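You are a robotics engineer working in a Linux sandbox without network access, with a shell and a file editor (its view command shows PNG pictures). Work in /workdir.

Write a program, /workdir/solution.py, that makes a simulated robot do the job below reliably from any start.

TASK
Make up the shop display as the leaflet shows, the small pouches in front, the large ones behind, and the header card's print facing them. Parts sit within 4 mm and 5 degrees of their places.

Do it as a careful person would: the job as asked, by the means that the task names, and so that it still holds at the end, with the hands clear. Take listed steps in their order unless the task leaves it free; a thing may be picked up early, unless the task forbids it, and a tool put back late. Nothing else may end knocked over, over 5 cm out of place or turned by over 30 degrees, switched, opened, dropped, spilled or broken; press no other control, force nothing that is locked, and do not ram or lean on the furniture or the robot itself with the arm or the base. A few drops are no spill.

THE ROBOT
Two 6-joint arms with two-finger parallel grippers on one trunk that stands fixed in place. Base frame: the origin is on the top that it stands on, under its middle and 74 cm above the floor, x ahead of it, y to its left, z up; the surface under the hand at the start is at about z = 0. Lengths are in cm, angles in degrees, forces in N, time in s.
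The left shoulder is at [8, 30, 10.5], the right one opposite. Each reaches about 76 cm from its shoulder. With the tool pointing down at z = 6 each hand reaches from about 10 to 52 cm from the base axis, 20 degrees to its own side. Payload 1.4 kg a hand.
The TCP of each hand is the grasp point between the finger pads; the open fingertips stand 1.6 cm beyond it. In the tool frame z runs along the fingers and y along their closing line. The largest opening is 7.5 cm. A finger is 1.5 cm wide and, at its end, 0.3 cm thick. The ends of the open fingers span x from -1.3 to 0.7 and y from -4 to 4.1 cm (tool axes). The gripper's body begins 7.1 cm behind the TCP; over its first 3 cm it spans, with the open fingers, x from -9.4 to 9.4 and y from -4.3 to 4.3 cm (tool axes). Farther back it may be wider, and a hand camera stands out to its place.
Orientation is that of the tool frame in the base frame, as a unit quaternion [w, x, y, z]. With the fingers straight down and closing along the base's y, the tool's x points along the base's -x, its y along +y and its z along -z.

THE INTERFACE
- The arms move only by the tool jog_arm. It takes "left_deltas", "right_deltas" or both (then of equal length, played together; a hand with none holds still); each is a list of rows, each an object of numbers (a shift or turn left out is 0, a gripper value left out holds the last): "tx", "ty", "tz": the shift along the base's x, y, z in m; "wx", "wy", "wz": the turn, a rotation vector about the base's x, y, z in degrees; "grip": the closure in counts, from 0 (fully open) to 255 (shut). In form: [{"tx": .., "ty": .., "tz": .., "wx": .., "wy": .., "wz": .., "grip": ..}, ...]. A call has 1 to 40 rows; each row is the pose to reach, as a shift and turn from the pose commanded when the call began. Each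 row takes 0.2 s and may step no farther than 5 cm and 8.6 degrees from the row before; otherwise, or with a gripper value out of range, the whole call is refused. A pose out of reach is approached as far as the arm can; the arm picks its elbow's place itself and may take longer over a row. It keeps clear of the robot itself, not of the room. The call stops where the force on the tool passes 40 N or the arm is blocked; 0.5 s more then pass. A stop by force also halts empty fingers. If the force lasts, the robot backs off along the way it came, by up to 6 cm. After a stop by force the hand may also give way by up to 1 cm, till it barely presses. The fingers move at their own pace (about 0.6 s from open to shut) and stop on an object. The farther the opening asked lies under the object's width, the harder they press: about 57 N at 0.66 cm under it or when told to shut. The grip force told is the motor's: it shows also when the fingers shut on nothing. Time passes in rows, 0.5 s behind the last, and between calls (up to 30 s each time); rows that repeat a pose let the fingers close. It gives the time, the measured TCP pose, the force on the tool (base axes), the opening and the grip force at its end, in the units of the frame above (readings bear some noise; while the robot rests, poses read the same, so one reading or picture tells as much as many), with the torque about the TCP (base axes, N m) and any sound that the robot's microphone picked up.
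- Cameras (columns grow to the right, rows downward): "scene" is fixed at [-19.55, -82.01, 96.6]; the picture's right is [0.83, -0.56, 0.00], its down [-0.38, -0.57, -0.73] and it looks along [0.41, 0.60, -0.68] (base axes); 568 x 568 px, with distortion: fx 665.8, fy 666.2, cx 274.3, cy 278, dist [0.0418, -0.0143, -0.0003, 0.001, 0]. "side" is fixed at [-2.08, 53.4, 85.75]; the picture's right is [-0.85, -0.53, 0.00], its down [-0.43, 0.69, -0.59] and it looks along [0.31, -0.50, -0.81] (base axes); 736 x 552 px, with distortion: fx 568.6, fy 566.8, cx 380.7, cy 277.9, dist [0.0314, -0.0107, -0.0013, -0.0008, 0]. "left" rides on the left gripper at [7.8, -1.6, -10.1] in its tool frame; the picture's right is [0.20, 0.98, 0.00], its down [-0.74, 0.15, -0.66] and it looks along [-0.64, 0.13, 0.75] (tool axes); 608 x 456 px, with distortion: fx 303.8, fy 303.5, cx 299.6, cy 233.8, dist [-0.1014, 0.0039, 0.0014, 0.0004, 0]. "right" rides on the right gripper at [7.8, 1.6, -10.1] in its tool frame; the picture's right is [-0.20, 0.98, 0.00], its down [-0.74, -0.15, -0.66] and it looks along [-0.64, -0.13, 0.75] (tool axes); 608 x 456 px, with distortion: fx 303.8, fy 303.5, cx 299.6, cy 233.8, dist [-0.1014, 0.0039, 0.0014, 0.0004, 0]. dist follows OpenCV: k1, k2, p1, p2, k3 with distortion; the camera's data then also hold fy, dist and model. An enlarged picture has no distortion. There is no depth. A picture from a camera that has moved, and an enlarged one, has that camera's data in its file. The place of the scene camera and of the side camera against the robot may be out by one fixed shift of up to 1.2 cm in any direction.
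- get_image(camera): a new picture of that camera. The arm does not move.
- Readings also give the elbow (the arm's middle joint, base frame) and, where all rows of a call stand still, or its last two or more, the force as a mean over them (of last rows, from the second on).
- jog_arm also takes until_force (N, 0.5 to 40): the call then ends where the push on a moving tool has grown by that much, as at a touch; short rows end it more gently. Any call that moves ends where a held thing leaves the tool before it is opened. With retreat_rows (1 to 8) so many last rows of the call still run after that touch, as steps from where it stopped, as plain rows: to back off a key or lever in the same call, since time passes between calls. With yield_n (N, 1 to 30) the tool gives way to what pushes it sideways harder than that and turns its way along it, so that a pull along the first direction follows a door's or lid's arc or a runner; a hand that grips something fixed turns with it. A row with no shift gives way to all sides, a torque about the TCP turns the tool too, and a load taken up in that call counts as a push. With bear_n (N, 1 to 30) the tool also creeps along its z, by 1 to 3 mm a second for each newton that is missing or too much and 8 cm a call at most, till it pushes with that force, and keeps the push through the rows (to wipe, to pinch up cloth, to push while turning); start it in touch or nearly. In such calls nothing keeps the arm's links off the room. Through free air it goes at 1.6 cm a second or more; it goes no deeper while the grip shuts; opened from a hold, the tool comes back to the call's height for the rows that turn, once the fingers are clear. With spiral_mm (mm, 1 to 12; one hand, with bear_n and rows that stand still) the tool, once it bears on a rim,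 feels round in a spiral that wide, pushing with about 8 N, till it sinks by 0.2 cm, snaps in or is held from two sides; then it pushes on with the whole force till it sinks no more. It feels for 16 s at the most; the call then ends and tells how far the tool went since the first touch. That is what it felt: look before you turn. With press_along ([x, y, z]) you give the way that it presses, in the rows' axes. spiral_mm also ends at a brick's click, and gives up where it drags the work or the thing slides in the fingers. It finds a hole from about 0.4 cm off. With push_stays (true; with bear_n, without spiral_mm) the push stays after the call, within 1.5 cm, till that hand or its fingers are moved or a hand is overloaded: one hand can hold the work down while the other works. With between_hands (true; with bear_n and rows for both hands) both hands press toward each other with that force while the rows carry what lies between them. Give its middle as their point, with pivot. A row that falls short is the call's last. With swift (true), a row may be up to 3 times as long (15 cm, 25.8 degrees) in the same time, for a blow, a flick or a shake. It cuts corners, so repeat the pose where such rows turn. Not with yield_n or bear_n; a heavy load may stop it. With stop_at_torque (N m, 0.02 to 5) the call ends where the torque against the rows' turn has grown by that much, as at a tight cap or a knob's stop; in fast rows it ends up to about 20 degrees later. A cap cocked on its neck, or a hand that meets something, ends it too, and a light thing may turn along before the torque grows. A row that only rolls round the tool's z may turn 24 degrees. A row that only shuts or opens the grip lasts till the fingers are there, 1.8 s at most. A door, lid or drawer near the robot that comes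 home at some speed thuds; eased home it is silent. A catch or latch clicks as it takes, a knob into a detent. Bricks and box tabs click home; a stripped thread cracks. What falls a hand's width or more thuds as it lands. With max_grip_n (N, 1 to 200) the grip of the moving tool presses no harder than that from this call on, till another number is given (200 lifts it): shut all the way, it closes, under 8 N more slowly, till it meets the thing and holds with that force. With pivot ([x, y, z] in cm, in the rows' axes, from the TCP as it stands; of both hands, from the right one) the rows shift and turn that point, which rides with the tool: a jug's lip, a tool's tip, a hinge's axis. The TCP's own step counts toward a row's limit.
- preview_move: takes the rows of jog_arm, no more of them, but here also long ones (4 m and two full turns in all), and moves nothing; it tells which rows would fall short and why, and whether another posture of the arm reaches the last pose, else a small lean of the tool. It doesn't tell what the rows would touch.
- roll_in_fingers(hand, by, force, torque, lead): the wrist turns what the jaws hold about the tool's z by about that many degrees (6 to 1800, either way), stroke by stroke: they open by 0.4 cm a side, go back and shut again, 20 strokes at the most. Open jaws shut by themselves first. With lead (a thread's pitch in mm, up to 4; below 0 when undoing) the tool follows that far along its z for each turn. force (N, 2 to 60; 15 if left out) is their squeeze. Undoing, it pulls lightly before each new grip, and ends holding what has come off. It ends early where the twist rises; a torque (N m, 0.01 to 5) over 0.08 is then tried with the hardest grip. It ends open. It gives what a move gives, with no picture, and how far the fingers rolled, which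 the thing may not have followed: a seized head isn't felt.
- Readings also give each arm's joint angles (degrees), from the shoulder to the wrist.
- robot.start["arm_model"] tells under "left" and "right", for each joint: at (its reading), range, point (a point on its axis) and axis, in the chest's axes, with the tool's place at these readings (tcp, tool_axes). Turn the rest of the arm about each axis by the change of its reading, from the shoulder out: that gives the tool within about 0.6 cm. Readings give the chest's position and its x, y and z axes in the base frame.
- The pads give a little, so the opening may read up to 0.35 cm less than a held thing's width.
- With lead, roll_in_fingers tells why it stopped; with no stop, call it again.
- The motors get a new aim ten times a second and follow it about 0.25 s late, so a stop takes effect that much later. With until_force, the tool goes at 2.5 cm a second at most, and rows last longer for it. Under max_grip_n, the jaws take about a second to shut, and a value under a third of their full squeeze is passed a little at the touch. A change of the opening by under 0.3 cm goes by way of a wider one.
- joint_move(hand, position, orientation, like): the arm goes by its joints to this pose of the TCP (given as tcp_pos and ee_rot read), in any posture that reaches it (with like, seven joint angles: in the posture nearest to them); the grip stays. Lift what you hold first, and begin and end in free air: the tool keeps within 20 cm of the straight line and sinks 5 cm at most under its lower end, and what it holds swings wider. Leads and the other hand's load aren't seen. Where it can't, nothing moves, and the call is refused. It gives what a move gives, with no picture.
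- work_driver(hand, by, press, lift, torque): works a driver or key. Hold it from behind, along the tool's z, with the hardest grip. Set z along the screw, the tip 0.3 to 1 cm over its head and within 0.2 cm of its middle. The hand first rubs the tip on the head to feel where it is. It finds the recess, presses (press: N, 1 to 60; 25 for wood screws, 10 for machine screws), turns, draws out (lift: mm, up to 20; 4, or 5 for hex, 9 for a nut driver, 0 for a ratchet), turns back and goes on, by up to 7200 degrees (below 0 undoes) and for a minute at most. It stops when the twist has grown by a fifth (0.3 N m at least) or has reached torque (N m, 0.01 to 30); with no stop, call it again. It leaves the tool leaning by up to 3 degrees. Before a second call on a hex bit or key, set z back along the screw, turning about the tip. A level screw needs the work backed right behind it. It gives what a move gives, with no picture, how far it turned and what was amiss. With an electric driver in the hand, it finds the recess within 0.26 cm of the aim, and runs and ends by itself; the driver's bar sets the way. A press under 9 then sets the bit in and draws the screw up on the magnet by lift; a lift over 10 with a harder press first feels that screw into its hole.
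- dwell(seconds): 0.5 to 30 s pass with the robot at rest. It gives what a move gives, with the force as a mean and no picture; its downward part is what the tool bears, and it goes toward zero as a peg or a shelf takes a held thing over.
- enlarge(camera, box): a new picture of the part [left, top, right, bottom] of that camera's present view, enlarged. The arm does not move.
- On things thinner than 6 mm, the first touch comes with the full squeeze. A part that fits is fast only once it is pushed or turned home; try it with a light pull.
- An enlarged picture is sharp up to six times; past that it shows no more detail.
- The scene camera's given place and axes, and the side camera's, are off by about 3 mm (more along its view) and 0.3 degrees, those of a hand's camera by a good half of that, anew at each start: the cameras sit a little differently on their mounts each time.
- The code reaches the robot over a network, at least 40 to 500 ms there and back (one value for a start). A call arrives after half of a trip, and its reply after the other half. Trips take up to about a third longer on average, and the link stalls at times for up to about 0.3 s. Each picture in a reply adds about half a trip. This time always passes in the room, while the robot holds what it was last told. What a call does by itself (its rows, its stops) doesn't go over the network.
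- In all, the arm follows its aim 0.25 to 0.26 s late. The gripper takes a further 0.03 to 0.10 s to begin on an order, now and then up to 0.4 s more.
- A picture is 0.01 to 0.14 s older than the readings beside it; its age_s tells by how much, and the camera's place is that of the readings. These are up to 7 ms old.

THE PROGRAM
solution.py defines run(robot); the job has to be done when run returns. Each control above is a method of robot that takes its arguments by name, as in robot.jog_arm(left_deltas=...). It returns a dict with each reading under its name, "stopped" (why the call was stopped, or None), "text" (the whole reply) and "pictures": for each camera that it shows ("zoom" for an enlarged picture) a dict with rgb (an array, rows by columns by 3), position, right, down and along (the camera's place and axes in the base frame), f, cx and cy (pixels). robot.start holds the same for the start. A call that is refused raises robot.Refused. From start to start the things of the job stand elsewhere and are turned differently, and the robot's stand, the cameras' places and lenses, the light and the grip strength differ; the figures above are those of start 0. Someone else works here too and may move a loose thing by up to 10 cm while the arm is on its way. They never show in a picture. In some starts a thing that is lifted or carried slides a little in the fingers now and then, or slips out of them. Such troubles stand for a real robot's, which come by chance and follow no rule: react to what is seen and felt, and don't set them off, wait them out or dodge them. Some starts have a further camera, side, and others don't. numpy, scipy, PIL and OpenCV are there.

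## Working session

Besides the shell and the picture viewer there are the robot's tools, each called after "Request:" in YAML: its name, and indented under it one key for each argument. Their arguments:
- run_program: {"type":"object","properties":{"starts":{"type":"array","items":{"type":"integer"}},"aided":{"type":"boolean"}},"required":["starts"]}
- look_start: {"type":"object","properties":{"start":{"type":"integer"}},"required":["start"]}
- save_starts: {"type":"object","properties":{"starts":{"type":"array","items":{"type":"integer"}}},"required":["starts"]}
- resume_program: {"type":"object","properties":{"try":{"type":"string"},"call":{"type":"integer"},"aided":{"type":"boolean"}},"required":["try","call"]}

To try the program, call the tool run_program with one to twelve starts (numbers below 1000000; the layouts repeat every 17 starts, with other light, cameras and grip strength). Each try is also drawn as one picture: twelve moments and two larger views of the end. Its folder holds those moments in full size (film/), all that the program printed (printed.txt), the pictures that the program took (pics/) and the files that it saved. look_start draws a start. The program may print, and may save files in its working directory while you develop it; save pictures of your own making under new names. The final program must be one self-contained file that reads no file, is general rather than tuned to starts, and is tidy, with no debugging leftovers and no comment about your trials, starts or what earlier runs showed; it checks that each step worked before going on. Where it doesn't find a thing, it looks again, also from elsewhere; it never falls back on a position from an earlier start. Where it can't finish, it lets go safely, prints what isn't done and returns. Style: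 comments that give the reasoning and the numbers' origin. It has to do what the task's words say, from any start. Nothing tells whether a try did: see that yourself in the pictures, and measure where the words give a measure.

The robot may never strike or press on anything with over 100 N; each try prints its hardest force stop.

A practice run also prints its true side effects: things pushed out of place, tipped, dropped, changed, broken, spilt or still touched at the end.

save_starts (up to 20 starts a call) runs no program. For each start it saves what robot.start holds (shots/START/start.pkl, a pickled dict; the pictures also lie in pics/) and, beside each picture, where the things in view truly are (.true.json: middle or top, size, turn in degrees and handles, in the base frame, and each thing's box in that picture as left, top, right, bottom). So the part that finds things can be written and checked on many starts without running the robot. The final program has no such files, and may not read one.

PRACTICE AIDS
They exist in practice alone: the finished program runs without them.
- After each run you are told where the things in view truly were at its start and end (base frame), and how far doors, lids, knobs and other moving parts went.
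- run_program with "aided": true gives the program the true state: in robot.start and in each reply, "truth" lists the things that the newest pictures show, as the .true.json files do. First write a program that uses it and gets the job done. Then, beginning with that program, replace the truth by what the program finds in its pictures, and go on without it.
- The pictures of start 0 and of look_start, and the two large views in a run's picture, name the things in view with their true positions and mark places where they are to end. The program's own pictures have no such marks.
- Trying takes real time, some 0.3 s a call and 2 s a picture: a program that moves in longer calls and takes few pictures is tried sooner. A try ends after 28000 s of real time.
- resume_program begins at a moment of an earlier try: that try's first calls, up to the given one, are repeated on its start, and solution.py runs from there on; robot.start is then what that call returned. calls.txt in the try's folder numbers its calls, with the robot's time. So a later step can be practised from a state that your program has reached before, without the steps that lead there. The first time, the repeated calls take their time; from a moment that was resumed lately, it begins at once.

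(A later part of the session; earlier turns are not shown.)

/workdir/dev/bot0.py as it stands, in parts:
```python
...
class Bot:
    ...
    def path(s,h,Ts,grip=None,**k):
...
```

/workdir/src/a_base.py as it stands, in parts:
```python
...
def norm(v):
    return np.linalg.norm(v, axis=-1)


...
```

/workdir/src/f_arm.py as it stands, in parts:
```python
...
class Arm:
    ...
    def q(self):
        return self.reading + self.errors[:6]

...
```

Request:
run_program:
  starts: [300,301,302,303,304,305,306,307,308,309,310,311]
  aided: false

```text
start 300: the program ran to its end; ended at 1429 s after 891 calls; force stops 0; side effects: none; picture: runs/032_start300/film.png
truly, at the start (base frame, cm): display tray middle [30.9, 1.3, 2.2], turned -86.0 degrees; short divider middle [19.6, 31.4, 2.7], turned -74.0 degrees; short divider middle [23.0, 32.4, 2.7], turned -74.0 degrees; short divider middle [26.5, 33.4, 2.7], turned -74.0 degrees; long divider middle [30.0, 34.4, 2.7], turned -74.0 degrees; long divider middle [33.4, 35.4, 2.7], turned -74.0 degrees; header card middle [37.2, 36.4, 9.1], turned -74.0 degrees; small blue pouch middle [15.6, -23.5, 3.6], turned -47.0 degrees; small orange pouch middle [32.2, -27.9, 3.6], turned -83.0 degrees; small red pouch middle [24.9, -18.0, 3.6], turned -111.0 degrees; small green pouch middle [24.3, -28.7, 3.6], turned -68.0 degrees; medium blue pouch middle [32.4, -36.0, 4.5], turned -75.0 degrees; medium orange pouch middle [31.9, -19.5, 4.5], turned -85.0 degrees; medium red pouch middle [38.9, -38.5, 4.5], turned -92.0 degrees; medium green pouch middle [40.3, -17.3, 4.5], turned -116.0 degrees; large blue pouch middle [39.4, -26.1, 5.4], turned -92.0 degrees
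truly, at the end (base frame, cm): display tray middle [30.9, 1.3, 2.2], turned -86.0 degrees; short divider middle [30.1, 7.6, 2.5], turned 4.0 degrees; short divider middle [30.6, 1.3, 2.5], turned 4.0 degrees; short divider middle [31.0, -5.2, 2.5], turned 4.0 degrees; long divider middle [27.4, 1.0, 2.5], turned 94.0 degrees; long divider middle [33.8, 1.5, 2.5], turned -86.0 degrees; header card middle [40.4, 2.0, 8.9], turned -86.0 degrees; small blue pouch middle [23.5, 10.4, 4.2], turned -88.0 degrees; small orange pouch middle [24.1, 3.9, 4.2], turned -19.0 degrees; small red pouch middle [24.7, -2.3, 4.2], turned -62.0 degrees; small green pouch middle [25.0, -8.7, 4.2], turned -50.0 degrees; medium blue pouch middle [29.9, 10.8, 5.1], turned -12.0 degrees; medium orange pouch middle [30.4, 4.5, 5.1], turned -21.0 degrees; medium red pouch middle [30.8, -1.9, 5.1], turned -14.0 degrees; medium green pouch middle [31.3, -8.3, 5.1], turned 8.0 degrees; large blue pouch middle [36.2, 11.3, 6.0], turned -43.0 degrees
something has been moved; trying again
the long divider 1 doesn't go in; trying again
The display is made up.

start 301: the program ran to its end; ended at 1628 s after 936 calls; force stops 0; side effects: none; picture: runs/032_start301/film.png
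truly, at the start (base frame, cm): display tray middle [31.0, 1.7, 2.2], turned 154.0 degrees; short divider middle [18.2, 29.2, 2.7], turned -77.0 degrees; short divider middle [21.7, 30.0, 2.7], turned -77.0 degrees; short divider middle [25.2, 30.8, 2.7], turned -77.0 degrees; long divider middle [28.7, 31.6, 2.7], turned -77.0 degrees; long divider middle [32.3, 32.4, 2.7], turned -77.0 degrees; header card middle [36.1, 33.3, 9.1], turned -77.0 degrees; small blue pouch middle [24.8, -36.1, 3.6], turned -97.0 degrees; small orange pouch middle [31.5, -27.4, 3.6], turned -77.0 degrees; small red pouch middle [22.8, -18.3, 3.6], turned -101.0 degrees; small green pouch middle [15.5, -25.9, 3.6], turned -46.0 degrees; medium blue pouch middle [32.5, -38.2, 4.5], turned -67.0 degrees; medium orange pouch middle [32.7, -19.6, 4.5], turned -82.0 degrees; medium red pouch middle [46.7, -27.6, 4.5], turned -71.0 degrees; medium green pouch middle [40.0, -18.3, 4.5], turned -79.0 degrees; large blue pouch middle [39.8, -26.1, 5.4], turned -87.0 degrees
truly, at the end (base frame, cm): display tray middle [30.9, 1.8, 2.2], turned 154.0 degrees; short divider middle [36.8, -0.8, 2.5], turned 62.0 degrees; short divider middle [31.1, 2.1, 2.5], turned 63.0 degrees; short divider middle [25.3, 4.9, 2.5], turned -117.0 degrees; long divider middle [32.5, 5.0, 2.5], turned -26.0 degrees; long divider middle [29.6, -0.7, 2.5], turned 154.0 degrees; header card middle [26.7, -6.7, 8.9], turned 154.0 degrees; small blue pouch middle [42.5, 3.6, 4.2], turned 86.0 degrees; small orange pouch middle [36.8, 6.4, 4.2], turned -149.0 degrees; small red pouch middle [31.1, 9.0, 4.2], turned 7.0 degrees; small green pouch middle [25.4, 12.1, 4.2], turned 107.0 degrees; medium blue pouch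 middle [39.6, -2.1, 5.1], turned 146.0 degrees; medium orange pouch middle [33.9, 0.7, 5.1], turned 27.0 degrees; medium red pouch middle [28.1, 3.5, 5.1], turned 37.0 degrees; medium green pouch middle [22.6, 6.3, 5.1], turned -31.0 degrees; large blue pouch middle [36.8, -7.7, 6.0], turned -55.0 degrees
The display is made up.

start 302: the program ran to its end; ended at 1303 s after 920 calls; force stops 0; side effects: none; picture: runs/032_start302/film.png
truly, at the start (base frame, cm): display tray middle [38.2, 20.7, 2.2], turned -89.0 degrees; short divider middle [12.4, 47.1, 2.7], turned -58.0 degrees; short divider middle [15.4, 49.1, 2.7], turned -58.0 degrees; short divider middle [18.5, 51.0, 2.7], turned -58.0 degrees; long divider middle [21.5, 52.9, 2.7], turned -58.0 degrees; long divider middle [24.6, 54.8, 2.7], turned -58.0 degrees; header card middle [27.9, 56.9, 9.1], turned -58.0 degrees; small blue pouch middle [15.0, -15.3, 3.6], turned -84.0 degrees; small orange pouch middle [32.1, -7.0, 3.6], turned 47.0 degrees; small red pouch middle [14.2, 5.3, 3.6], turned -131.0 degrees; small green pouch middle [24.3, -3.2, 3.6], turned -63.0 degrees; medium blue pouch middle [32.8, -15.8, 4.5], turned -92.0 degrees; medium orange pouch middle [21.9, 9.4, 4.5], turned -95.0 degrees; medium red pouch middle [39.1, -14.6, 4.5], turned -94.0 degrees; medium green pouch middle [34.8, 2.5, 4.5], turned 109.0 degrees; large blue pouch middle [40.4, -7.3, 5.4], turned -1.0 degrees
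truly, at the end (base frame, cm): display tray middle [38.2, 20.7, 2.2], turned -89.0 degrees; short divider middle [37.7, 27.1, 2.5], turned -179.0 degrees; short divider middle [37.9, 20.8, 2.5], turned -178.0 degrees; short divider middle [38.0, 14.4, 2.5], turned -179.0 degrees; long divider middle [34.6, 20.7, 2.5], turned 91.0 degrees; long divider middle [41.0, 20.8, 2.5], turned -89.0 degrees; header card middle [47.9, 21.1, 8.9], turned -89.0 degrees; small blue pouch middle [31.2, 30.1, 4.2], turned -159.0 degrees; small orange pouch middle [31.3, 23.9, 4.2], turned -102.0 degrees; small red pouch middle [31.5, 17.4, 4.2], turned 80.0 degrees; small green pouch middle [31.7, 11.0, 4.2], turned 118.0 degrees; medium blue pouch middle [37.5, 30.4, 5.1], turned -120.0 degrees; medium orange pouch middle [37.8, 23.8, 5.1], turned -139.0 degrees; medium red pouch middle [37.8, 17.6, 5.1], turned -93.0 degrees; medium green pouch middle [38.1, 11.1, 5.1], turned 156.0 degrees; large blue pouch middle [43.9, 30.4, 6.0], turned -15.0 degrees
The display is made up.

start 303: the program ran to its end; ended at 1289 s after 828 calls; force stops 0; side effects: none; picture: runs/032_start303/film.png
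truly, at the start (base frame, cm): display tray middle [27.7, 20.8, 2.2], turned 9.0 degrees; short divider middle [14.0, 54.7, 2.7], turned -111.0 degrees; short divider middle [17.3, 53.4, 2.7], turned -111.0 degrees; short divider middle [20.7, 52.1, 2.7], turned -111.0 degrees; long divider middle [24.0, 50.8, 2.7], turned -111.0 degrees; long divider middle [27.4, 49.5, 2.7], turned -111.0 degrees; header card middle [31.1, 48.1, 9.1], turned -111.0 degrees; small blue pouch middle [14.8, -12.6, 3.6], turned -63.0 degrees; small orange pouch middle [32.0, -8.3, 3.6], turned -75.0 degrees; small red pouch middle [17.0, 2.3, 3.6], turned -107.0 degrees; small green pouch middle [20.2, -4.9, 3.6], turned -83.0 degrees; medium blue pouch middle [32.2, -16.5, 4.5], turned -87.0 degrees; medium orange pouch middle [31.6, 1.9, 4.5], turned -76.0 degrees; medium red pouch middle [40.5, -14.3, 4.5], turned -114.0 degrees; medium green pouch middle [39.1, 3.0, 4.5], turned 64.0 degrees; large blue pouch middle [40.1, -4.2, 5.4], turned 88.0 degrees
truly, at the end (base frame, cm): display tray middle [27.6, 20.9, 2.2], turned 9.0 degrees; short divider middle [21.4, 19.6, 2.5], turned 99.0 degrees; short divider middle [27.7, 20.6, 2.5], turned 99.0 degrees; short divider middle [34.1, 21.6, 2.5], turned 99.0 degrees; long divider middle [28.2, 17.4, 2.5], turned -171.0 degrees; long divider middle [27.2, 23.7, 2.5], turned -171.0 degrees; header card middle [26.4, 30.4, 8.9], turned 9.0 degrees; small blue pouch middle [19.1, 12.9, 4.2], turned -130.0 degrees; small orange pouch middle [25.5, 13.8, 4.2], turned 129.0 degrees; small red pouch middle [31.9, 14.8, 4.2], turned -97.0 degrees; small green pouch middle [38.2, 15.8, 4.2], turned -14.0 degrees; medium blue pouch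 middle [18.2, 19.2, 5.1], turned -3.0 degrees; medium orange pouch middle [24.6, 20.2, 5.1], turned -7.0 degrees; medium red pouch middle [30.9, 21.1, 5.1], turned -16.0 degrees; medium green pouch middle [37.2, 22.0, 5.1], turned 43.0 degrees; large blue pouch middle [17.3, 25.4, 6.0], turned 67.0 degrees
no clear way for the left arm; trying again
The display is made up.

start 304: the program ran to its end; ended at 1275 s after 831 calls; force stops 0; side effects: none; picture: runs/032_start304/film.png
truly, at the start (base frame, cm): display tray middle [33.2, 22.5, 2.2], turned -85.0 degrees; short divider middle [20.4, 48.8, 2.7], turned -71.0 degrees; short divider middle [23.8, 50.0, 2.7], turned -71.0 degrees; short divider middle [27.2, 51.2, 2.7], turned -71.0 degrees; long divider middle [30.6, 52.4, 2.7], turned -71.0 degrees; long divider middle [34.0, 53.6, 2.7], turned -71.0 degrees; header card middle [37.8, 54.9, 9.1], turned -71.0 degrees; small blue pouch middle [13.5, -13.8, 3.6], turned -40.0 degrees; small orange pouch middle [31.2, -4.8, 3.6], turned -85.0 degrees; small red pouch middle [17.2, 3.9, 3.6], turned -96.0 degrees; small green pouch middle [22.0, -6.4, 3.6], turned -100.0 degrees; medium blue pouch middle [31.2, -18.0, 4.5], turned -80.0 degrees; medium orange pouch middle [32.0, 2.1, 4.5], turned -77.0 degrees; medium red pouch middle [39.1, -15.6, 4.5], turned -94.0 degrees; medium green pouch middle [38.3, 2.7, 4.5], turned -90.0 degrees; large blue pouch middle [39.0, -5.9, 5.4], turned -83.0 degrees
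truly, at the end (base frame, cm): display tray middle [33.2, 22.5, 2.2], turned -85.0 degrees; short divider middle [32.3, 29.0, 2.5], turned -175.0 degrees; short divider middle [32.8, 22.6, 2.5], turned -175.0 degrees; short divider middle [33.4, 16.1, 2.5], turned -175.0 degrees; long divider middle [29.6, 22.3, 2.5], turned 95.0 degrees; long divider middle [36.0, 22.8, 2.5], turned -85.0 degrees; header card middle [42.8, 23.4, 8.9], turned -85.0 degrees; small blue pouch middle [25.8, 31.6, 4.2], turned 115.0 degrees; small orange pouch middle [26.2, 25.2, 4.2], turned 25.0 degrees; small red pouch middle [26.8, 18.9, 4.2], turned -166.0 degrees; small green pouch middle [27.3, 12.4, 4.2], turned 114.0 degrees; medium blue pouch middle [32.1, 31.9, 5.1], turned -76.0 degrees; medium orange pouch middle [32.6, 25.6, 5.1], turned -132.0 degrees; medium red pouch middle [33.1, 19.3, 5.1], turned -89.0 degrees; medium green pouch middle [33.7, 13.0, 5.1], turned 81.0 degrees; large blue pouch middle [38.3, 32.5, 6.0], turned -64.0 degrees
The display is made up.

start 305: the program ran to its end; ended at 1157 s after 880 calls; force stops 0; side effects: none; picture: runs/032_start305/film.png
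truly, at the start (base frame, cm): display tray middle [31.8, 12.4, 2.2], turned -166.0 degrees; short divider middle [27.3, 44.0, 2.7], turned -83.0 degrees; short divider middle [30.9, 44.4, 2.7], turned -83.0 degrees; short divider middle [34.4, 44.8, 2.7], turned -83.0 degrees; long divider middle [38.0, 45.2, 2.7], turned -83.0 degrees; long divider middle [41.6, 45.6, 2.7], turned -83.0 degrees; header card middle [45.5, 46.0, 9.1], turned -83.0 degrees; small blue pouch middle [17.0, -22.6, 3.6], turned -104.0 degrees; small orange pouch middle [33.1, -13.5, 3.6], turned -90.0 degrees; small red pouch middle [22.6, -6.9, 3.6], turned -133.0 degrees; small green pouch middle [12.4, -10.0, 3.6], turned -56.0 degrees; medium blue pouch middle [31.9, -26.7, 4.5], turned 148.0 degrees; medium orange pouch middle [32.3, -7.1, 4.5], turned -79.0 degrees; medium red pouch middle [48.9, -23.6, 4.5], turned -75.0 degrees; medium green pouch middle [41.3, -6.6, 4.5], turned -89.0 degrees; large blue pouch middle [39.3, -16.4, 5.4], turned -90.0 degrees
truly, at the end (base frame, cm): display tray middle [31.8, 12.4, 2.2], turned -166.0 degrees; short divider middle [37.9, 14.3, 2.5], turned 103.0 degrees; short divider middle [31.7, 12.8, 2.5], turned 103.0 degrees; short divider middle [25.5, 11.2, 2.5], turned -77.0 degrees; long divider middle [30.9, 15.9, 2.5], turned -166.0 degrees; long divider middle [32.4, 9.6, 2.5], turned -166.0 degrees; header card middle [34.1, 3.3, 8.9], turned -166.0 degrees; small blue pouch middle [39.5, 21.2, 4.2], turned -44.0 degrees; small orange pouch middle [33.3, 19.6, 4.2], turned 14.0 degrees; small red pouch middle [27.1, 18.1, 4.2], turned 106.0 degrees; small green pouch middle [20.8, 16.6, 4.2], turned -73.0 degrees; medium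 blue pouch middle [41.1, 15.0, 5.1], turned -154.0 degrees; medium orange pouch middle [34.8, 13.5, 5.1], turned 85.0 degrees; medium red pouch middle [28.7, 12.1, 5.1], turned -32.0 degrees; medium green pouch middle [22.6, 10.6, 5.1], turned -31.0 degrees; large blue pouch middle [42.4, 8.9, 6.0], turned -31.0 degrees
The display is made up.

start 306: the program ran to its end; ended at 1142 s after 826 calls; force stops 0; side effects: none; picture: runs/032_start306/film.png
truly, at the start (base frame, cm): display tray middle [33.4, 1.2, 2.2], turned -5.0 degrees; short divider middle [18.9, 31.1, 2.7], turned -90.0 degrees; short divider middle [22.5, 31.1, 2.7], turned -90.0 degrees; short divider middle [26.1, 31.1, 2.7], turned -90.0 degrees; long divider middle [29.7, 31.1, 2.7], turned -90.0 degrees; long divider middle [33.3, 31.2, 2.7], turned -90.0 degrees; header card middle [37.3, 31.2, 9.1], turned -90.0 degrees; small blue pouch middle [20.6, -36.2, 3.6], turned -84.0 degrees; small orange pouch middle [31.2, -25.9, 3.6], turned -100.0 degrees; small red pouch middle [14.1, -15.2, 3.6], turned -110.0 degrees; small green pouch middle [21.1, -17.5, 3.6], turned -93.0 degrees; medium blue pouch middle [31.4, -36.8, 4.5], turned -81.0 degrees; medium orange pouch middle [32.8, -18.9, 4.5], turned -77.0 degrees; medium red pouch middle [43.9, -36.1, 4.5], turned -74.0 degrees; medium green pouch middle [40.7, -18.0, 4.5], turned -87.0 degrees; large blue pouch middle [38.6, -25.5, 5.5], turned -89.0 degrees
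truly, at the end (base frame, cm): display tray middle [33.4, 1.2, 2.2], turned -5.0 degrees; short divider middle [26.9, 1.5, 2.5], turned 85.0 degrees; short divider middle [33.3, 0.9, 2.5], turned 85.0 degrees; short divider middle [39.7, 0.4, 2.5], turned -95.0 degrees; long divider middle [33.1, -2.3, 2.5], turned 175.0 degrees; long divider middle [33.6, 4.1, 2.5], turned -5.0 degrees; header card middle [34.3, 11.0, 8.9], turned -5.0 degrees; small blue pouch middle [23.1, -4.5, 4.2], turned -88.0 degrees; small orange pouch middle [29.6, -5.2, 4.2], turned -44.0 degrees; small red pouch middle [36.0, -5.7, 4.2], turned -175.0 degrees; small green pouch middle [42.3, -6.2, 4.2], turned -9.0 degrees; medium blue pouch middle [23.7, 1.8, 5.1], turned -175.0 degrees; medium orange pouch middle [30.2, 1.2, 5.1], turned -52.0 degrees; medium red pouch middle [36.6, 0.7, 5.1], turned -35.0 degrees; medium green pouch middle [43.0, 0.0, 5.1], turned -93.0 degrees; large blue pouch middle [24.3, 8.1, 6.0], turned -18.0 degrees
something has been moved; trying again
The display is made up.

start 307: the program ran to its end; ended at 1461 s after 889 calls; force stops 0; side effects: none; picture: runs/032_start307/film.png
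truly, at the start (base frame, cm): display tray middle [30.4, 11.6, 2.2], turned 92.0 degrees; short divider middle [19.3, 39.7, 2.7], turned -88.0 degrees; short divider middle [22.9, 39.8, 2.7], turned -88.0 degrees; short divider middle [26.5, 40.0, 2.7], turned -88.0 degrees; long divider middle [30.1, 40.1, 2.7], turned -88.0 degrees; long divider middle [33.7, 40.2, 2.7], turned -88.0 degrees; header card middle [37.7, 40.3, 9.1], turned -88.0 degrees; small blue pouch middle [22.2, -24.4, 3.6], turned -96.0 degrees; small orange pouch middle [32.7, -16.4, 3.6], turned -79.0 degrees; small red pouch middle [21.3, -8.2, 3.6], turned -129.0 degrees; small green pouch middle [25.2, -16.8, 3.6], turned -53.0 degrees; medium blue pouch middle [32.0, -27.1, 4.5], turned -91.0 degrees; medium orange pouch middle [32.5, -7.1, 4.5], turned -61.0 degrees; medium red pouch middle [38.7, -23.6, 4.5], turned -69.0 degrees; medium green pouch middle [40.6, -6.6, 4.5], turned -69.0 degrees; large blue pouch middle [40.3, -15.6, 5.4], turned -84.0 degrees
truly, at the end (base frame, cm): display tray middle [30.3, 11.6, 2.2], turned 92.0 degrees; short divider middle [30.9, 5.2, 2.5], turned -178.0 degrees; short divider middle [30.7, 11.6, 2.5], turned -177.0 degrees; short divider middle [30.4, 18.0, 2.5], turned 2.0 degrees; long divider middle [33.8, 11.8, 2.5], turned 92.0 degrees; long divider middle [27.5, 11.5, 2.5], turned 92.0 degrees; header card middle [20.7, 11.0, 8.9], turned 92.0 degrees; small blue pouch middle [37.5, 2.4, 4.2], turned -124.0 degrees; small orange pouch middle [37.2, 8.7, 4.2], turned -33.0 degrees; small red pouch middle [37.0, 14.9, 4.2], turned -97.0 degrees; small green pouch middle [36.7, 21.5, 4.2], turned 55.0 degrees; medium blue pouch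 middle [31.0, 2.2, 5.1], turned -44.0 degrees; medium orange pouch middle [30.8, 8.5, 5.1], turned -13.0 degrees; medium red pouch middle [30.5, 14.8, 5.1], turned -22.0 degrees; medium green pouch middle [30.4, 21.3, 5.1], turned 24.0 degrees; large blue pouch middle [24.8, 1.9, 6.0], turned -52.0 degrees
The display is made up.

start 308: the program ran to its end; ended at 1410 s after 990 calls; force stops 0; side effects: none; picture: runs/032_start308/film.png
truly, at the start (base frame, cm): display tray middle [31.9, 12.6, 2.2], turned -96.0 degrees; short divider middle [27.2, 42.2, 2.7], turned -73.0 degrees; short divider middle [30.6, 43.2, 2.7], turned -73.0 degrees; short divider middle [34.1, 44.3, 2.7], turned -73.0 degrees; long divider middle [37.5, 45.4, 2.7], turned -73.0 degrees; long divider middle [40.9, 46.5, 2.7], turned -73.0 degrees; header card middle [44.7, 47.7, 9.1], turned -73.0 degrees; small blue pouch middle [13.3, -18.9, 3.6], turned -78.0 degrees; small orange pouch middle [31.8, -20.7, 3.6], turned -51.0 degrees; small red pouch middle [15.9, 0.8, 3.6], turned -103.0 degrees; small green pouch middle [24.5, -14.9, 3.6], turned -79.0 degrees; medium blue pouch middle [32.3, -28.7, 4.5], turned -91.0 degrees; medium orange pouch middle [31.8, -7.3, 4.5], turned -59.0 degrees; medium red pouch middle [39.5, -27.0, 4.5], turned -74.0 degrees; medium green pouch middle [39.1, -5.7, 4.5], turned -90.0 degrees; large blue pouch middle [41.0, -17.2, 5.4], turned -90.0 degrees
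truly, at the end (base frame, cm): display tray middle [31.9, 12.6, 2.2], turned -96.0 degrees; short divider middle [32.2, 19.0, 2.5], turned -6.0 degrees; short divider middle [31.6, 12.6, 2.5], turned -6.0 degrees; short divider middle [30.9, 6.3, 2.5], turned -6.0 degrees; long divider middle [28.4, 13.0, 2.5], turned 84.0 degrees; long divider middle [34.8, 12.4, 2.5], turned -96.0 degrees; header card middle [41.6, 11.7, 8.9], turned -96.0 degrees; small blue pouch middle [26.2, 22.9, 4.2], turned -9.0 degrees; small orange pouch middle [25.6, 16.5, 4.2], turned 64.0 degrees; small red pouch middle [25.0, 10.1, 4.2], turned 162.0 degrees; small green pouch middle [24.2, 3.8, 4.2], turned 66.0 degrees; medium blue pouch middle [32.6, 22.1, 5.1], turned 23.0 degrees; medium orange pouch middle [32.0, 15.8, 5.1], turned -95.0 degrees; medium red pouch middle [31.3, 9.6, 5.1], turned -20.0 degrees; medium green pouch middle [30.7, 3.1, 5.1], turned 69.0 degrees; large blue pouch middle [39.0, 21.6, 6.0], turned -6.0 degrees
the long divider 1 doesn't go in; trying again
the long divider 1 has turned in the fingers; trying again
The display is made up.

start 309: the program ran to its end; ended at 1203 s after 845 calls; force stops 0; side effects: none; picture: runs/032_start309/film.png
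truly, at the start (base frame, cm): display tray middle [31.7, 10.0, 2.2], turned -175.0 degrees; short divider middle [19.2, 43.5, 2.7], turned -93.0 degrees; short divider middle [22.8, 43.3, 2.7], turned -93.0 degrees; short divider middle [26.4, 43.1, 2.7], turned -93.0 degrees; long divider middle [30.0, 42.9, 2.7], turned -93.0 degrees; long divider middle [33.6, 42.7, 2.7], turned -93.0 degrees; header card middle [37.6, 42.5, 9.1], turned -93.0 degrees; small blue pouch middle [21.6, -24.3, 3.6], turned -80.0 degrees; small orange pouch middle [31.9, -15.0, 3.6], turned -95.0 degrees; small red pouch middle [15.6, -6.3, 3.6], turned -134.0 degrees; small green pouch middle [24.0, -8.0, 3.6], turned -100.0 degrees; medium blue pouch middle [31.9, -23.8, 4.5], turned -74.0 degrees; medium orange pouch middle [32.6, -6.6, 4.5], turned -68.0 degrees; medium red pouch middle [47.9, -28.0, 4.5], turned -29.0 degrees; medium green pouch middle [39.2, -8.3, 4.5], turned -88.0 degrees; large blue pouch middle [39.2, -15.5, 5.4], turned 128.0 degrees
truly, at the end (base frame, cm): display tray middle [31.7, 10.0, 2.2], turned -175.0 degrees; short divider middle [38.0, 11.0, 2.5], turned 95.0 degrees; short divider middle [31.7, 10.4, 2.5], turned 95.0 degrees; short divider middle [25.3, 9.9, 2.5], turned 95.0 degrees; long divider middle [31.4, 13.6, 2.5], turned -175.0 degrees; long divider middle [32.0, 7.2, 2.5], turned -175.0 degrees; header card middle [32.6, 0.4, 8.9], turned -175.0 degrees; small blue pouch middle [40.8, 17.5, 4.2], turned -74.0 degrees; small orange pouch middle [34.3, 17.0, 4.2], turned -45.0 degrees; small red pouch middle [28.0, 16.4, 4.2], turned -163.0 degrees; small green pouch middle [21.6, 15.8, 4.2], turned 40.0 degrees; medium blue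 pouch middle [41.3, 11.3, 5.1], turned -24.0 degrees; medium orange pouch middle [34.9, 10.7, 5.1], turned -32.0 degrees; medium red pouch middle [28.6, 10.1, 5.1], turned 21.0 degrees; medium green pouch middle [22.2, 9.6, 5.1], turned -174.0 degrees; large blue pouch middle [41.9, 5.0, 6.0], turned 178.0 degrees
The display is made up.

start 310: the program ran to its end; ended at 1326 s after 851 calls; force stops 0; side effects: none; picture: runs/032_start310/film.png
truly, at the start (base frame, cm): display tray middle [28.6, 23.7, 2.2], turned 179.0 degrees; short divider middle [15.6, 58.4, 2.7], turned -115.0 degrees; short divider middle [18.8, 56.9, 2.7], turned -115.0 degrees; short divider middle [22.1, 55.4, 2.7], turned -115.0 degrees; long divider middle [25.4, 53.9, 2.7], turned -115.0 degrees; long divider middle [28.6, 52.4, 2.7], turned -115.0 degrees; header card middle [32.2, 50.8, 9.1], turned -115.0 degrees; small blue pouch middle [14.3, -14.0, 3.6], turned -56.0 degrees; small orange pouch middle [31.4, -7.7, 3.6], turned -80.0 degrees; small red pouch middle [16.4, 8.5, 3.6], turned -123.0 degrees; small green pouch middle [17.4, -3.6, 3.6], turned -106.0 degrees; medium blue pouch middle [31.4, -15.1, 4.5], turned -99.0 degrees; medium orange pouch middle [31.6, 0.9, 4.5], turned 81.0 degrees; medium red pouch middle [48.0, -15.1, 4.5], turned -62.0 degrees; medium green pouch middle [31.7, 7.6, 4.5], turned -85.0 degrees; large blue pouch middle [40.7, -6.1, 5.4], turned -85.0 degrees
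truly, at the end (base frame, cm): display tray middle [28.6, 23.8, 2.2], turned 179.0 degrees; short divider middle [34.9, 24.1, 2.5], turned -91.0 degrees; short divider middle [28.5, 24.2, 2.5], turned -91.0 degrees; short divider middle [22.1, 24.3, 2.5], turned -91.0 degrees; long divider middle [28.6, 27.4, 2.5], turned 179.0 degrees; long divider middle [28.4, 21.0, 2.5], turned 179.0 degrees; header card middle [28.4, 14.1, 8.9], turned 179.0 degrees; small blue pouch middle [38.2, 30.4, 4.2], turned -27.0 degrees; small orange pouch middle [31.9, 30.6, 4.2], turned 69.0 degrees; small red pouch middle [25.5, 30.5, 4.2], turned -47.0 degrees; small green pouch middle [19.1, 30.7, 4.2], turned 13.0 degrees; medium blue pouch middle [38.2, 23.9, 5.1], turned -99.0 degrees; medium orange pouch middle [31.7, 24.0, 5.1], turned 80.0 degrees; medium red pouch middle [25.4, 24.2, 5.1], turned -2.0 degrees; medium green pouch middle [19.0, 24.3, 5.1], turned -56.0 degrees; large blue pouch middle [38.0, 17.6, 6.0], turned 63.0 degrees
The display is made up.

start 311: the program ran to its end; ended at 1208 s after 924 calls; force stops 0; side effects: none; picture: runs/032_start311/film.png
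truly, at the start (base frame, cm): display tray middle [33.9, 7.4, 2.2], turned -87.0 degrees; short divider middle [18.0, 37.1, 2.7], turned -74.0 degrees; short divider middle [21.4, 38.1, 2.7], turned -74.0 degrees; short divider middle [24.9, 39.2, 2.7], turned -74.0 degrees; long divider middle [28.4, 40.2, 2.7], turned -74.0 degrees; long divider middle [31.8, 41.2, 2.7], turned -74.0 degrees; header card middle [34.7, 42.0, 9.0], turned -74.0 degrees; small blue pouch middle [24.4, -30.3, 3.6], turned -97.0 degrees; small orange pouch middle [32.1, -22.4, 3.6], turned -81.0 degrees; small red pouch middle [11.1, -3.0, 3.6], turned -140.0 degrees; small green pouch middle [23.7, -11.0, 3.6], turned -90.0 degrees; medium blue pouch middle [32.6, -31.9, 4.5], turned -72.0 degrees; medium orange pouch middle [31.7, -13.7, 4.5], turned -77.0 degrees; medium red pouch middle [43.6, -30.9, 4.5], turned -111.0 degrees; medium green pouch middle [41.2, -11.6, 4.5], turned -61.0 degrees; large blue pouch middle [38.7, -22.2, 5.4], turned -87.0 degrees
truly, at the end (base frame, cm): display tray middle [33.9, 7.4, 2.2], turned -87.0 degrees; short divider middle [33.2, 13.7, 2.5], turned -177.0 degrees; short divider middle [33.5, 7.4, 2.5], turned 3.0 degrees; short divider middle [33.9, 0.9, 2.5], turned 3.0 degrees; long divider middle [30.3, 7.2, 2.5], turned -87.0 degrees; long divider middle [36.7, 7.5, 2.5], turned 93.0 degrees; header card middle [43.6, 8.0, 8.9], turned -87.0 degrees; small blue pouch middle [26.8, 16.7, 4.2], turned -43.0 degrees; small orange pouch middle [27.1, 10.3, 4.2], turned -33.0 degrees; small red pouch middle [27.5, 3.8, 4.2], turned -122.0 degrees; small green pouch middle [27.8, -2.5, 4.2], turned -147.0 degrees; medium blue pouch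 middle [33.0, 17.0, 5.1], turned -10.0 degrees; medium orange pouch middle [33.5, 10.6, 5.1], turned -15.0 degrees; medium red pouch middle [33.8, 4.1, 5.1], turned -48.0 degrees; medium green pouch middle [34.0, -2.1, 5.1], turned 2.0 degrees; large blue pouch middle [39.5, 17.2, 6.0], turned 6.0 degrees
something has been moved; trying again
something has been moved; trying again
The display is made up.
```

```bash
cd /workdir
cp solution.py w/solution_032.py; ls runs/032_start300 runs/032_start300/film; cat runs/032_start300/printed.txt; ls runs/032_start300/pics | wc -l; ls runs/032_start300/pics | tail -12; grep -l "truly" -r runs/032_start300 | head
```

```text
runs/032_start300:
calls.txt
film
film.png
pics
printed.txt
solution.py

runs/032_start300/film:
00_0s.png
01_68s.png
02_121s.png
03_255s.png
04_476s.png
05_607s.png
06_755s.png
07_858s.png
08_1053s.png
09_1252s.png
10_1340s.png
11_1429s.png
something has been moved; trying again
the long divider 1 doesn't go in; trying again
The display is made up.
630
932_left.json
932_left.png
935_right.json
935_right.png
937_scene.json
937_scene.png
938_side.json
938_side.png
939_zoom.json
939_zoom.png
940_zoom.json
940_zoom.png
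```

View /workdir/runs/032_start300/film.png

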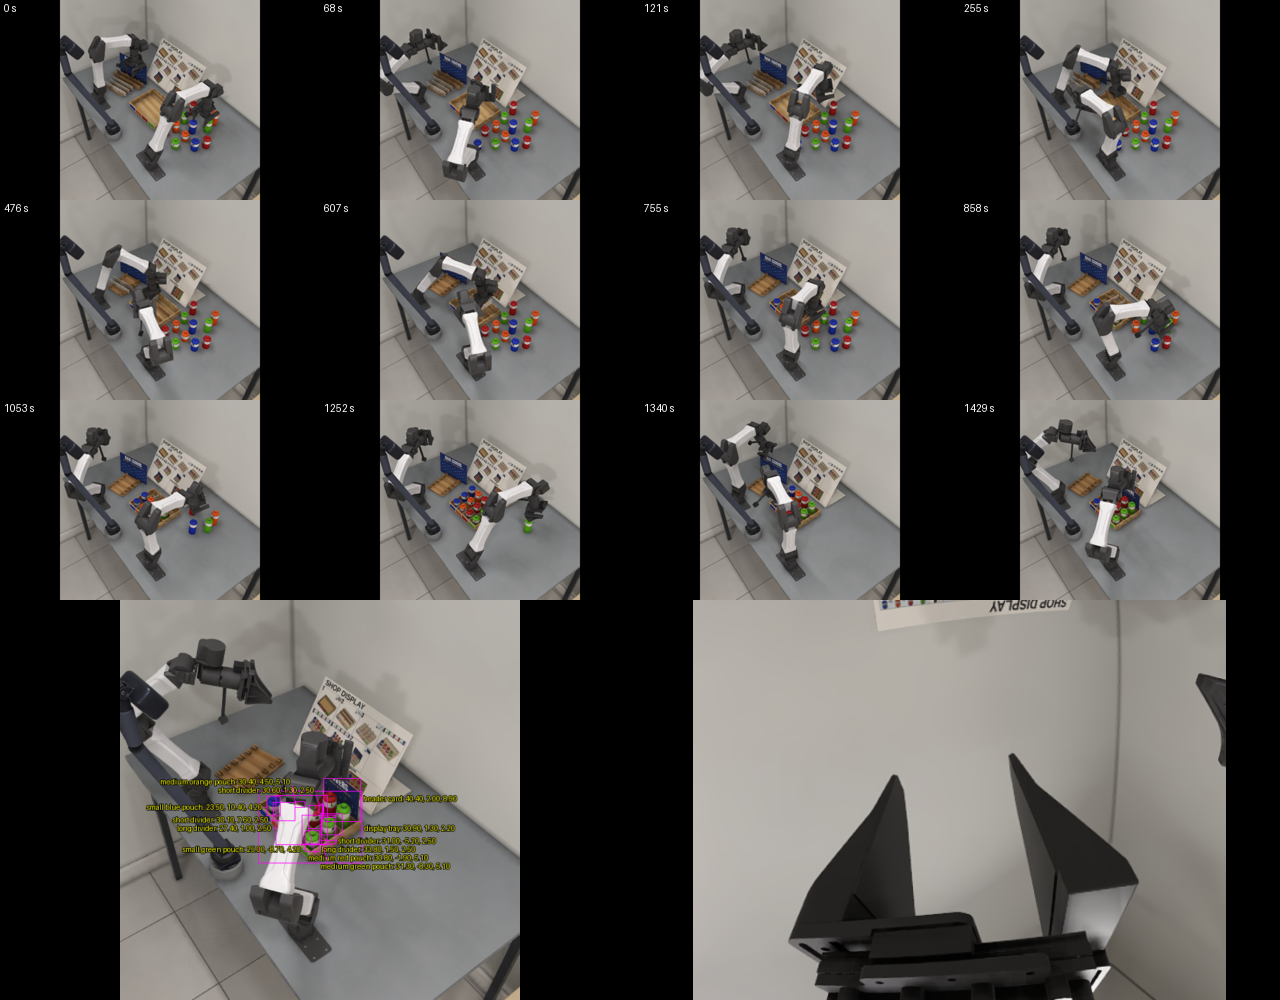

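```bash
mkdir -p /workdir/w/final && cd /workdir && cat > w/final/032.txt <<'EOF'
300 30.9 1.3 2.2 -86 | 30.1 7.6 2.5 4 | 30.6 1.3 2.5 4 | 31.0 -5.2 2.5 4 | 27.4 1.0 2.5 94 | 33.8 1.5 2.5 -86 | 40.4 2.0 8.9 -86 | 23.5 10.4 4.2 | 24.1 3.9 4.2 | 24.7 -2.3 4.2 | 25.0 -8.7 4.2 | 29.9 10.8 5.1 | 30.4 4.5 5.1 | 30.8 -1.9 5.1 | 31.3 -8.3 5.1 | 36.2 11.3 6.0
301 30.9 1.8 2.2 154 | 36.8 -0.8 2.5 62 | 31.1 2.1 2.5 63 | 25.3 4.9 2.5 -117 | 32.5 5.0 2.5 -26 | 29.6 -0.7 2.5 154 | 26.7 -6.7 8.9 154 | 42.5 3.6 4.2 | 36.8 6.4 4.2 | 31.1 9.0 4.2 | 25.4 12.1 4.2 | 39.6 -2.1 5.1 | 33.9 0.7 5.1 | 28.1 3.5 5.1 | 22.6 6.3 5.1 | 36.8 -7.7 6.0
302 38.2 20.7 2.2 -89 | 37.7 27.1 2.5 -179 | 37.9 20.8 2.5 -178 | 38.0 14.4 2.5 -179 | 34.6 20.7 2.5 91 | 41.0 20.8 2.5 -89 | 47.9 21.1 8.9 -89 | 31.2 30.1 4.2 | 31.3 23.9 4.2 | 31.5 17.4 4.2 | 31.7 11.0 4.2 | 37.5 30.4 5.1 | 37.8 23.8 5.1 | 37.8 17.6 5.1 | 38.1 11.1 5.1 | 43.9 30.4 6.0
303 27.6 20.9 2.2 9 | 21.4 19.6 2.5 99 | 27.7 20.6 2.5 99 | 34.1 21.6 2.5 99 | 28.2 17.4 2.5 -171 | 27.2 23.7 2.5 -171 | 26.4 30.4 8.9 9 | 19.1 12.9 4.2 | 25.5 13.8 4.2 | 31.9 14.8 4.2 | 38.2 15.8 4.2 | 18.2 19.2 5.1 | 24.6 20.2 5.1 | 30.9 21.1 5.1 | 37.2 22.0 5.1 | 17.3 25.4 6.0
304 33.2 22.5 2.2 -85 | 32.3 29.0 2.5 -175 | 32.8 22.6 2.5 -175 | 33.4 16.1 2.5 -175 | 29.6 22.3 2.5 95 | 36.0 22.8 2.5 -85 | 42.8 23.4 8.9 -85 | 25.8 31.6 4.2 | 26.2 25.2 4.2 | 26.8 18.9 4.2 | 27.3 12.4 4.2 | 32.1 31.9 5.1 | 32.6 25.6 5.1 | 33.1 19.3 5.1 | 33.7 13.0 5.1 | 38.3 32.5 6.0
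305 31.8 12.4 2.2 -166 | 37.9 14.3 2.5 103 | 31.7 12.8 2.5 103 | 25.5 11.2 2.5 -77 | 30.9 15.9 2.5 -166 | 32.4 9.6 2.5 -166 | 34.1 3.3 8.9 -166 | 39.5 21.2 4.2 | 33.3 19.6 4.2 | 27.1 18.1 4.2 | 20.8 16.6 4.2 | 41.1 15.0 5.1 | 34.8 13.5 5.1 | 28.7 12.1 5.1 | 22.6 10.6 5.1 | 42.4 8.9 6.0
306 33.4 1.2 2.2 -5 | 26.9 1.5 2.5 85 | 33.3 0.9 2.5 85 | 39.7 0.4 2.5 -95 | 33.1 -2.3 2.5 175 | 33.6 4.1 2.5 -5 | 34.3 11.0 8.9 -5 | 23.1 -4.5 4.2 | 29.6 -5.2 4.2 | 36.0 -5.7 4.2 | 42.3 -6.2 4.2 | 23.7 1.8 5.1 | 30.2 1.2 5.1 | 36.6 0.7 5.1 | 43.0 0.0 5.1 | 24.3 8.1 6.0
307 30.3 11.6 2.2 92 | 30.9 5.2 2.5 -178 | 30.7 11.6 2.5 -177 | 30.4 18.0 2.5 2 | 33.8 11.8 2.5 92 | 27.5 11.5 2.5 92 | 20.7 11.0 8.9 92 | 37.5 2.4 4.2 | 37.2 8.7 4.2 | 37.0 14.9 4.2 | 36.7 21.5 4.2 | 31.0 2.2 5.1 | 30.8 8.5 5.1 | 30.5 14.8 5.1 | 30.4 21.3 5.1 | 24.8 1.9 6.0
308 31.9 12.6 2.2 -96 | 32.2 19.0 2.5 -6 | 31.6 12.6 2.5 -6 | 30.9 6.3 2.5 -6 | 28.4 13.0 2.5 84 | 34.8 12.4 2.5 -96 | 41.6 11.7 8.9 -96 | 26.2 22.9 4.2 | 25.6 16.5 4.2 | 25.0 10.1 4.2 | 24.2 3.8 4.2 | 32.6 22.1 5.1 | 32.0 15.8 5.1 | 31.3 9.6 5.1 | 30.7 3.1 5.1 | 39.0 21.6 6.0
309 31.7 10.0 2.2 -175 | 38.0 11.0 2.5 95 | 31.7 10.4 2.5 95 | 25.3 9.9 2.5 95 | 31.4 13.6 2.5 -175 | 32.0 7.2 2.5 -175 | 32.6 0.4 8.9 -175 | 40.8 17.5 4.2 | 34.3 17.0 4.2 | 28.0 16.4 4.2 | 21.6 15.8 4.2 | 41.3 11.3 5.1 | 34.9 10.7 5.1 | 28.6 10.1 5.1 | 22.2 9.6 5.1 | 41.9 5.0 6.0
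310 28.6 23.8 2.2 179 | 34.9 24.1 2.5 -91 | 28.5 24.2 2.5 -91 | 22.1 24.3 2.5 -91 | 28.6 27.4 2.5 179 | 28.4 21.0 2.5 179 | 28.4 14.1 8.9 179 | 38.2 30.4 4.2 | 31.9 30.6 4.2 | 25.5 30.5 4.2 | 19.1 30.7 4.2 | 38.2 23.9 5.1 | 31.7 24.0 5.1 | 25.4 24.2 5.1 | 19.0 24.3 5.1 | 38.0 17.6 6.0
311 33.9 7.4 2.2 -87 | 33.2 13.7 2.5 -177 | 33.5 7.4 2.5 3 | 33.9 0.9 2.5 3 | 30.3 7.2 2.5 -87 | 36.7 7.5 2.5 93 | 43.6 8.0 8.9 -87 | 26.8 16.7 4.2 | 27.1 10.3 4.2 | 27.5 3.8 4.2 | 27.8 -2.5 4.2 | 33.0 17.0 5.1 | 33.5 10.6 5.1 | 33.8 4.1 5.1 | 34.0 -2.1 5.1 | 39.5 17.2 6.0
EOF
cat > dev/final.py <<'EOF'
import sys, numpy as np
names=['S1','S2','S3','L1','L2','H','sb','so','sr','sg','mb','mo','mr','mg','lb']
goals=[(-6.4,-.35,2.5),(0,-.35,2.5),(6.4,-.35,2.5),(0,-3.517,2.5),(0,2.817,2.5),(0,9.65,8.85)]+[(x,y,z) for y,z in((-6.7,4.15),(-.35,5.05),(6,5.95)) for x in(-9.6,-3.2,3.2,9.6)][:9]
yaw=[90,90,90,0,0,0]
print('start '+' '.join(f'{n:>4}' for n in names),' max mm, max deg')
for f in sys.argv[1:]:
  for line in open(f):
    p=[list(map(float,x.split())) for x in line.split('|')]
    n,tx,ty,tz,a=p[0]; c,s=np.cos(np.radians(a)),np.sin(np.radians(a))
    e=[np.linalg.norm([c*(q[0]-tx)+s*(q[1]-ty)-g[0],-s*(q[0]-tx)+c*(q[1]-ty)-g[1],q[2]-g[2]])*10 for q,g in zip(p[1:],goals)]
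    d=[abs((q[3]-a-y+(180 if i==5 else 90))%(360 if i==5 else 180)-(180 if i==5 else 90)) for i,(q,y) in enumerate(zip(p[1:7],yaw))]
    print(f'{int(n):5} '+' '.join(f'{v:4.1f}' for v in e),f'  {max(e):.1f}  {max(d):.0f}')
EOF
python dev/final.py w/final/032.txt
cat > dev/endsheet.py <<'EOF'
import sys,glob,os,re,cv2,numpy as np
out=sys.argv[1]; tiles=[]
for d in sys.argv[2:]:
    fs=sorted(glob.glob(d+'/pics/*.png'),key=lambda f:int(os.path.basename(f).split('_')[0]))
    row=[]
    for k in ('left','right'):
        f=[f for f in fs if f.endswith(k+'.png')][-1]
        im=cv2.imread(f)[0:360,60:540].copy()
        cv2.putText(im,d[-3:]+' '+k,(4,18),0,0.6,(0,255,255),2); row.append(im)
    tiles.append(np.hstack(row))
cv2.imwrite(out,np.vstack([np.hstack(tiles[i:i+2]) for i in range(0,len(tiles),2)]))
EOF
python dev/endsheet.py w/final/a.png runs/032_start30[0-5]; python dev/endsheet.py w/final/b.png runs/032_start30[6-9] runs/032_start31[01]
```

```text
start   S1   S2   S3   L1   L2    H   sb   so   sr   sg   mb   mo   mr   mg   lb  max mm, max deg
  300  0.6  0.5  0.9  0.6  0.9  1.4  0.7  1.7  2.7  1.3  0.7  0.9  0.6  0.9  0.5   2.7  0
  301  1.1  0.5  0.2  0.7  0.7  1.8  0.6  1.0  2.7  2.1  1.0  0.6  0.9  1.8  1.5   2.7  2
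  302  0.4  1.2  1.1  1.0  0.5  2.4  1.6  1.9  0.8  0.6  2.2  1.1  1.6  1.0  1.4   2.4  1
  303  0.8  0.6  1.3  0.6  0.4  3.2  1.5  0.5  1.1  0.9  1.6  1.9  1.1  1.0  1.5   3.2  0
  304  1.5  1.4  0.1  1.4  0.5  0.8  1.7  1.2  1.8  0.9  1.7  0.8  0.6  1.1  1.1   1.8  0
  305  0.3  0.6  0.1  1.0  1.1  2.7  0.6  0.9  0.6  0.8  1.1  0.6  1.7  2.8  1.7   2.8  1
  306  1.3  0.8  1.2  0.1  1.0  2.0  2.1  0.6  0.7  1.5  1.6  0.9  1.4  0.8  1.2   2.1  0
  307  0.3  0.5  0.3  0.8  0.2  2.7  2.4  1.2  1.8  1.0  1.9  1.1  0.6  1.4  2.0   2.7  1
  308  0.2  0.6  0.3  0.3  1.4  1.6  0.8  0.6  1.1  0.8  1.1  1.3  1.7  1.6  1.6   1.7  0
  309  1.0  0.6  1.1  1.0  0.5  0.8  1.3  0.7  0.9  0.8  1.4  1.0  1.3  1.4  1.9   1.9  0
  310  1.2  1.2  1.1  1.0  1.5  0.8  1.4  1.7  0.8  0.6  1.0  1.5  0.5  0.5  1.1   1.7  0
  311  0.7  0.5  0.9  0.9  0.5  1.2  1.2  0.9  1.4  1.1  0.8  1.3  1.3  1.3  1.6   1.6  0
```

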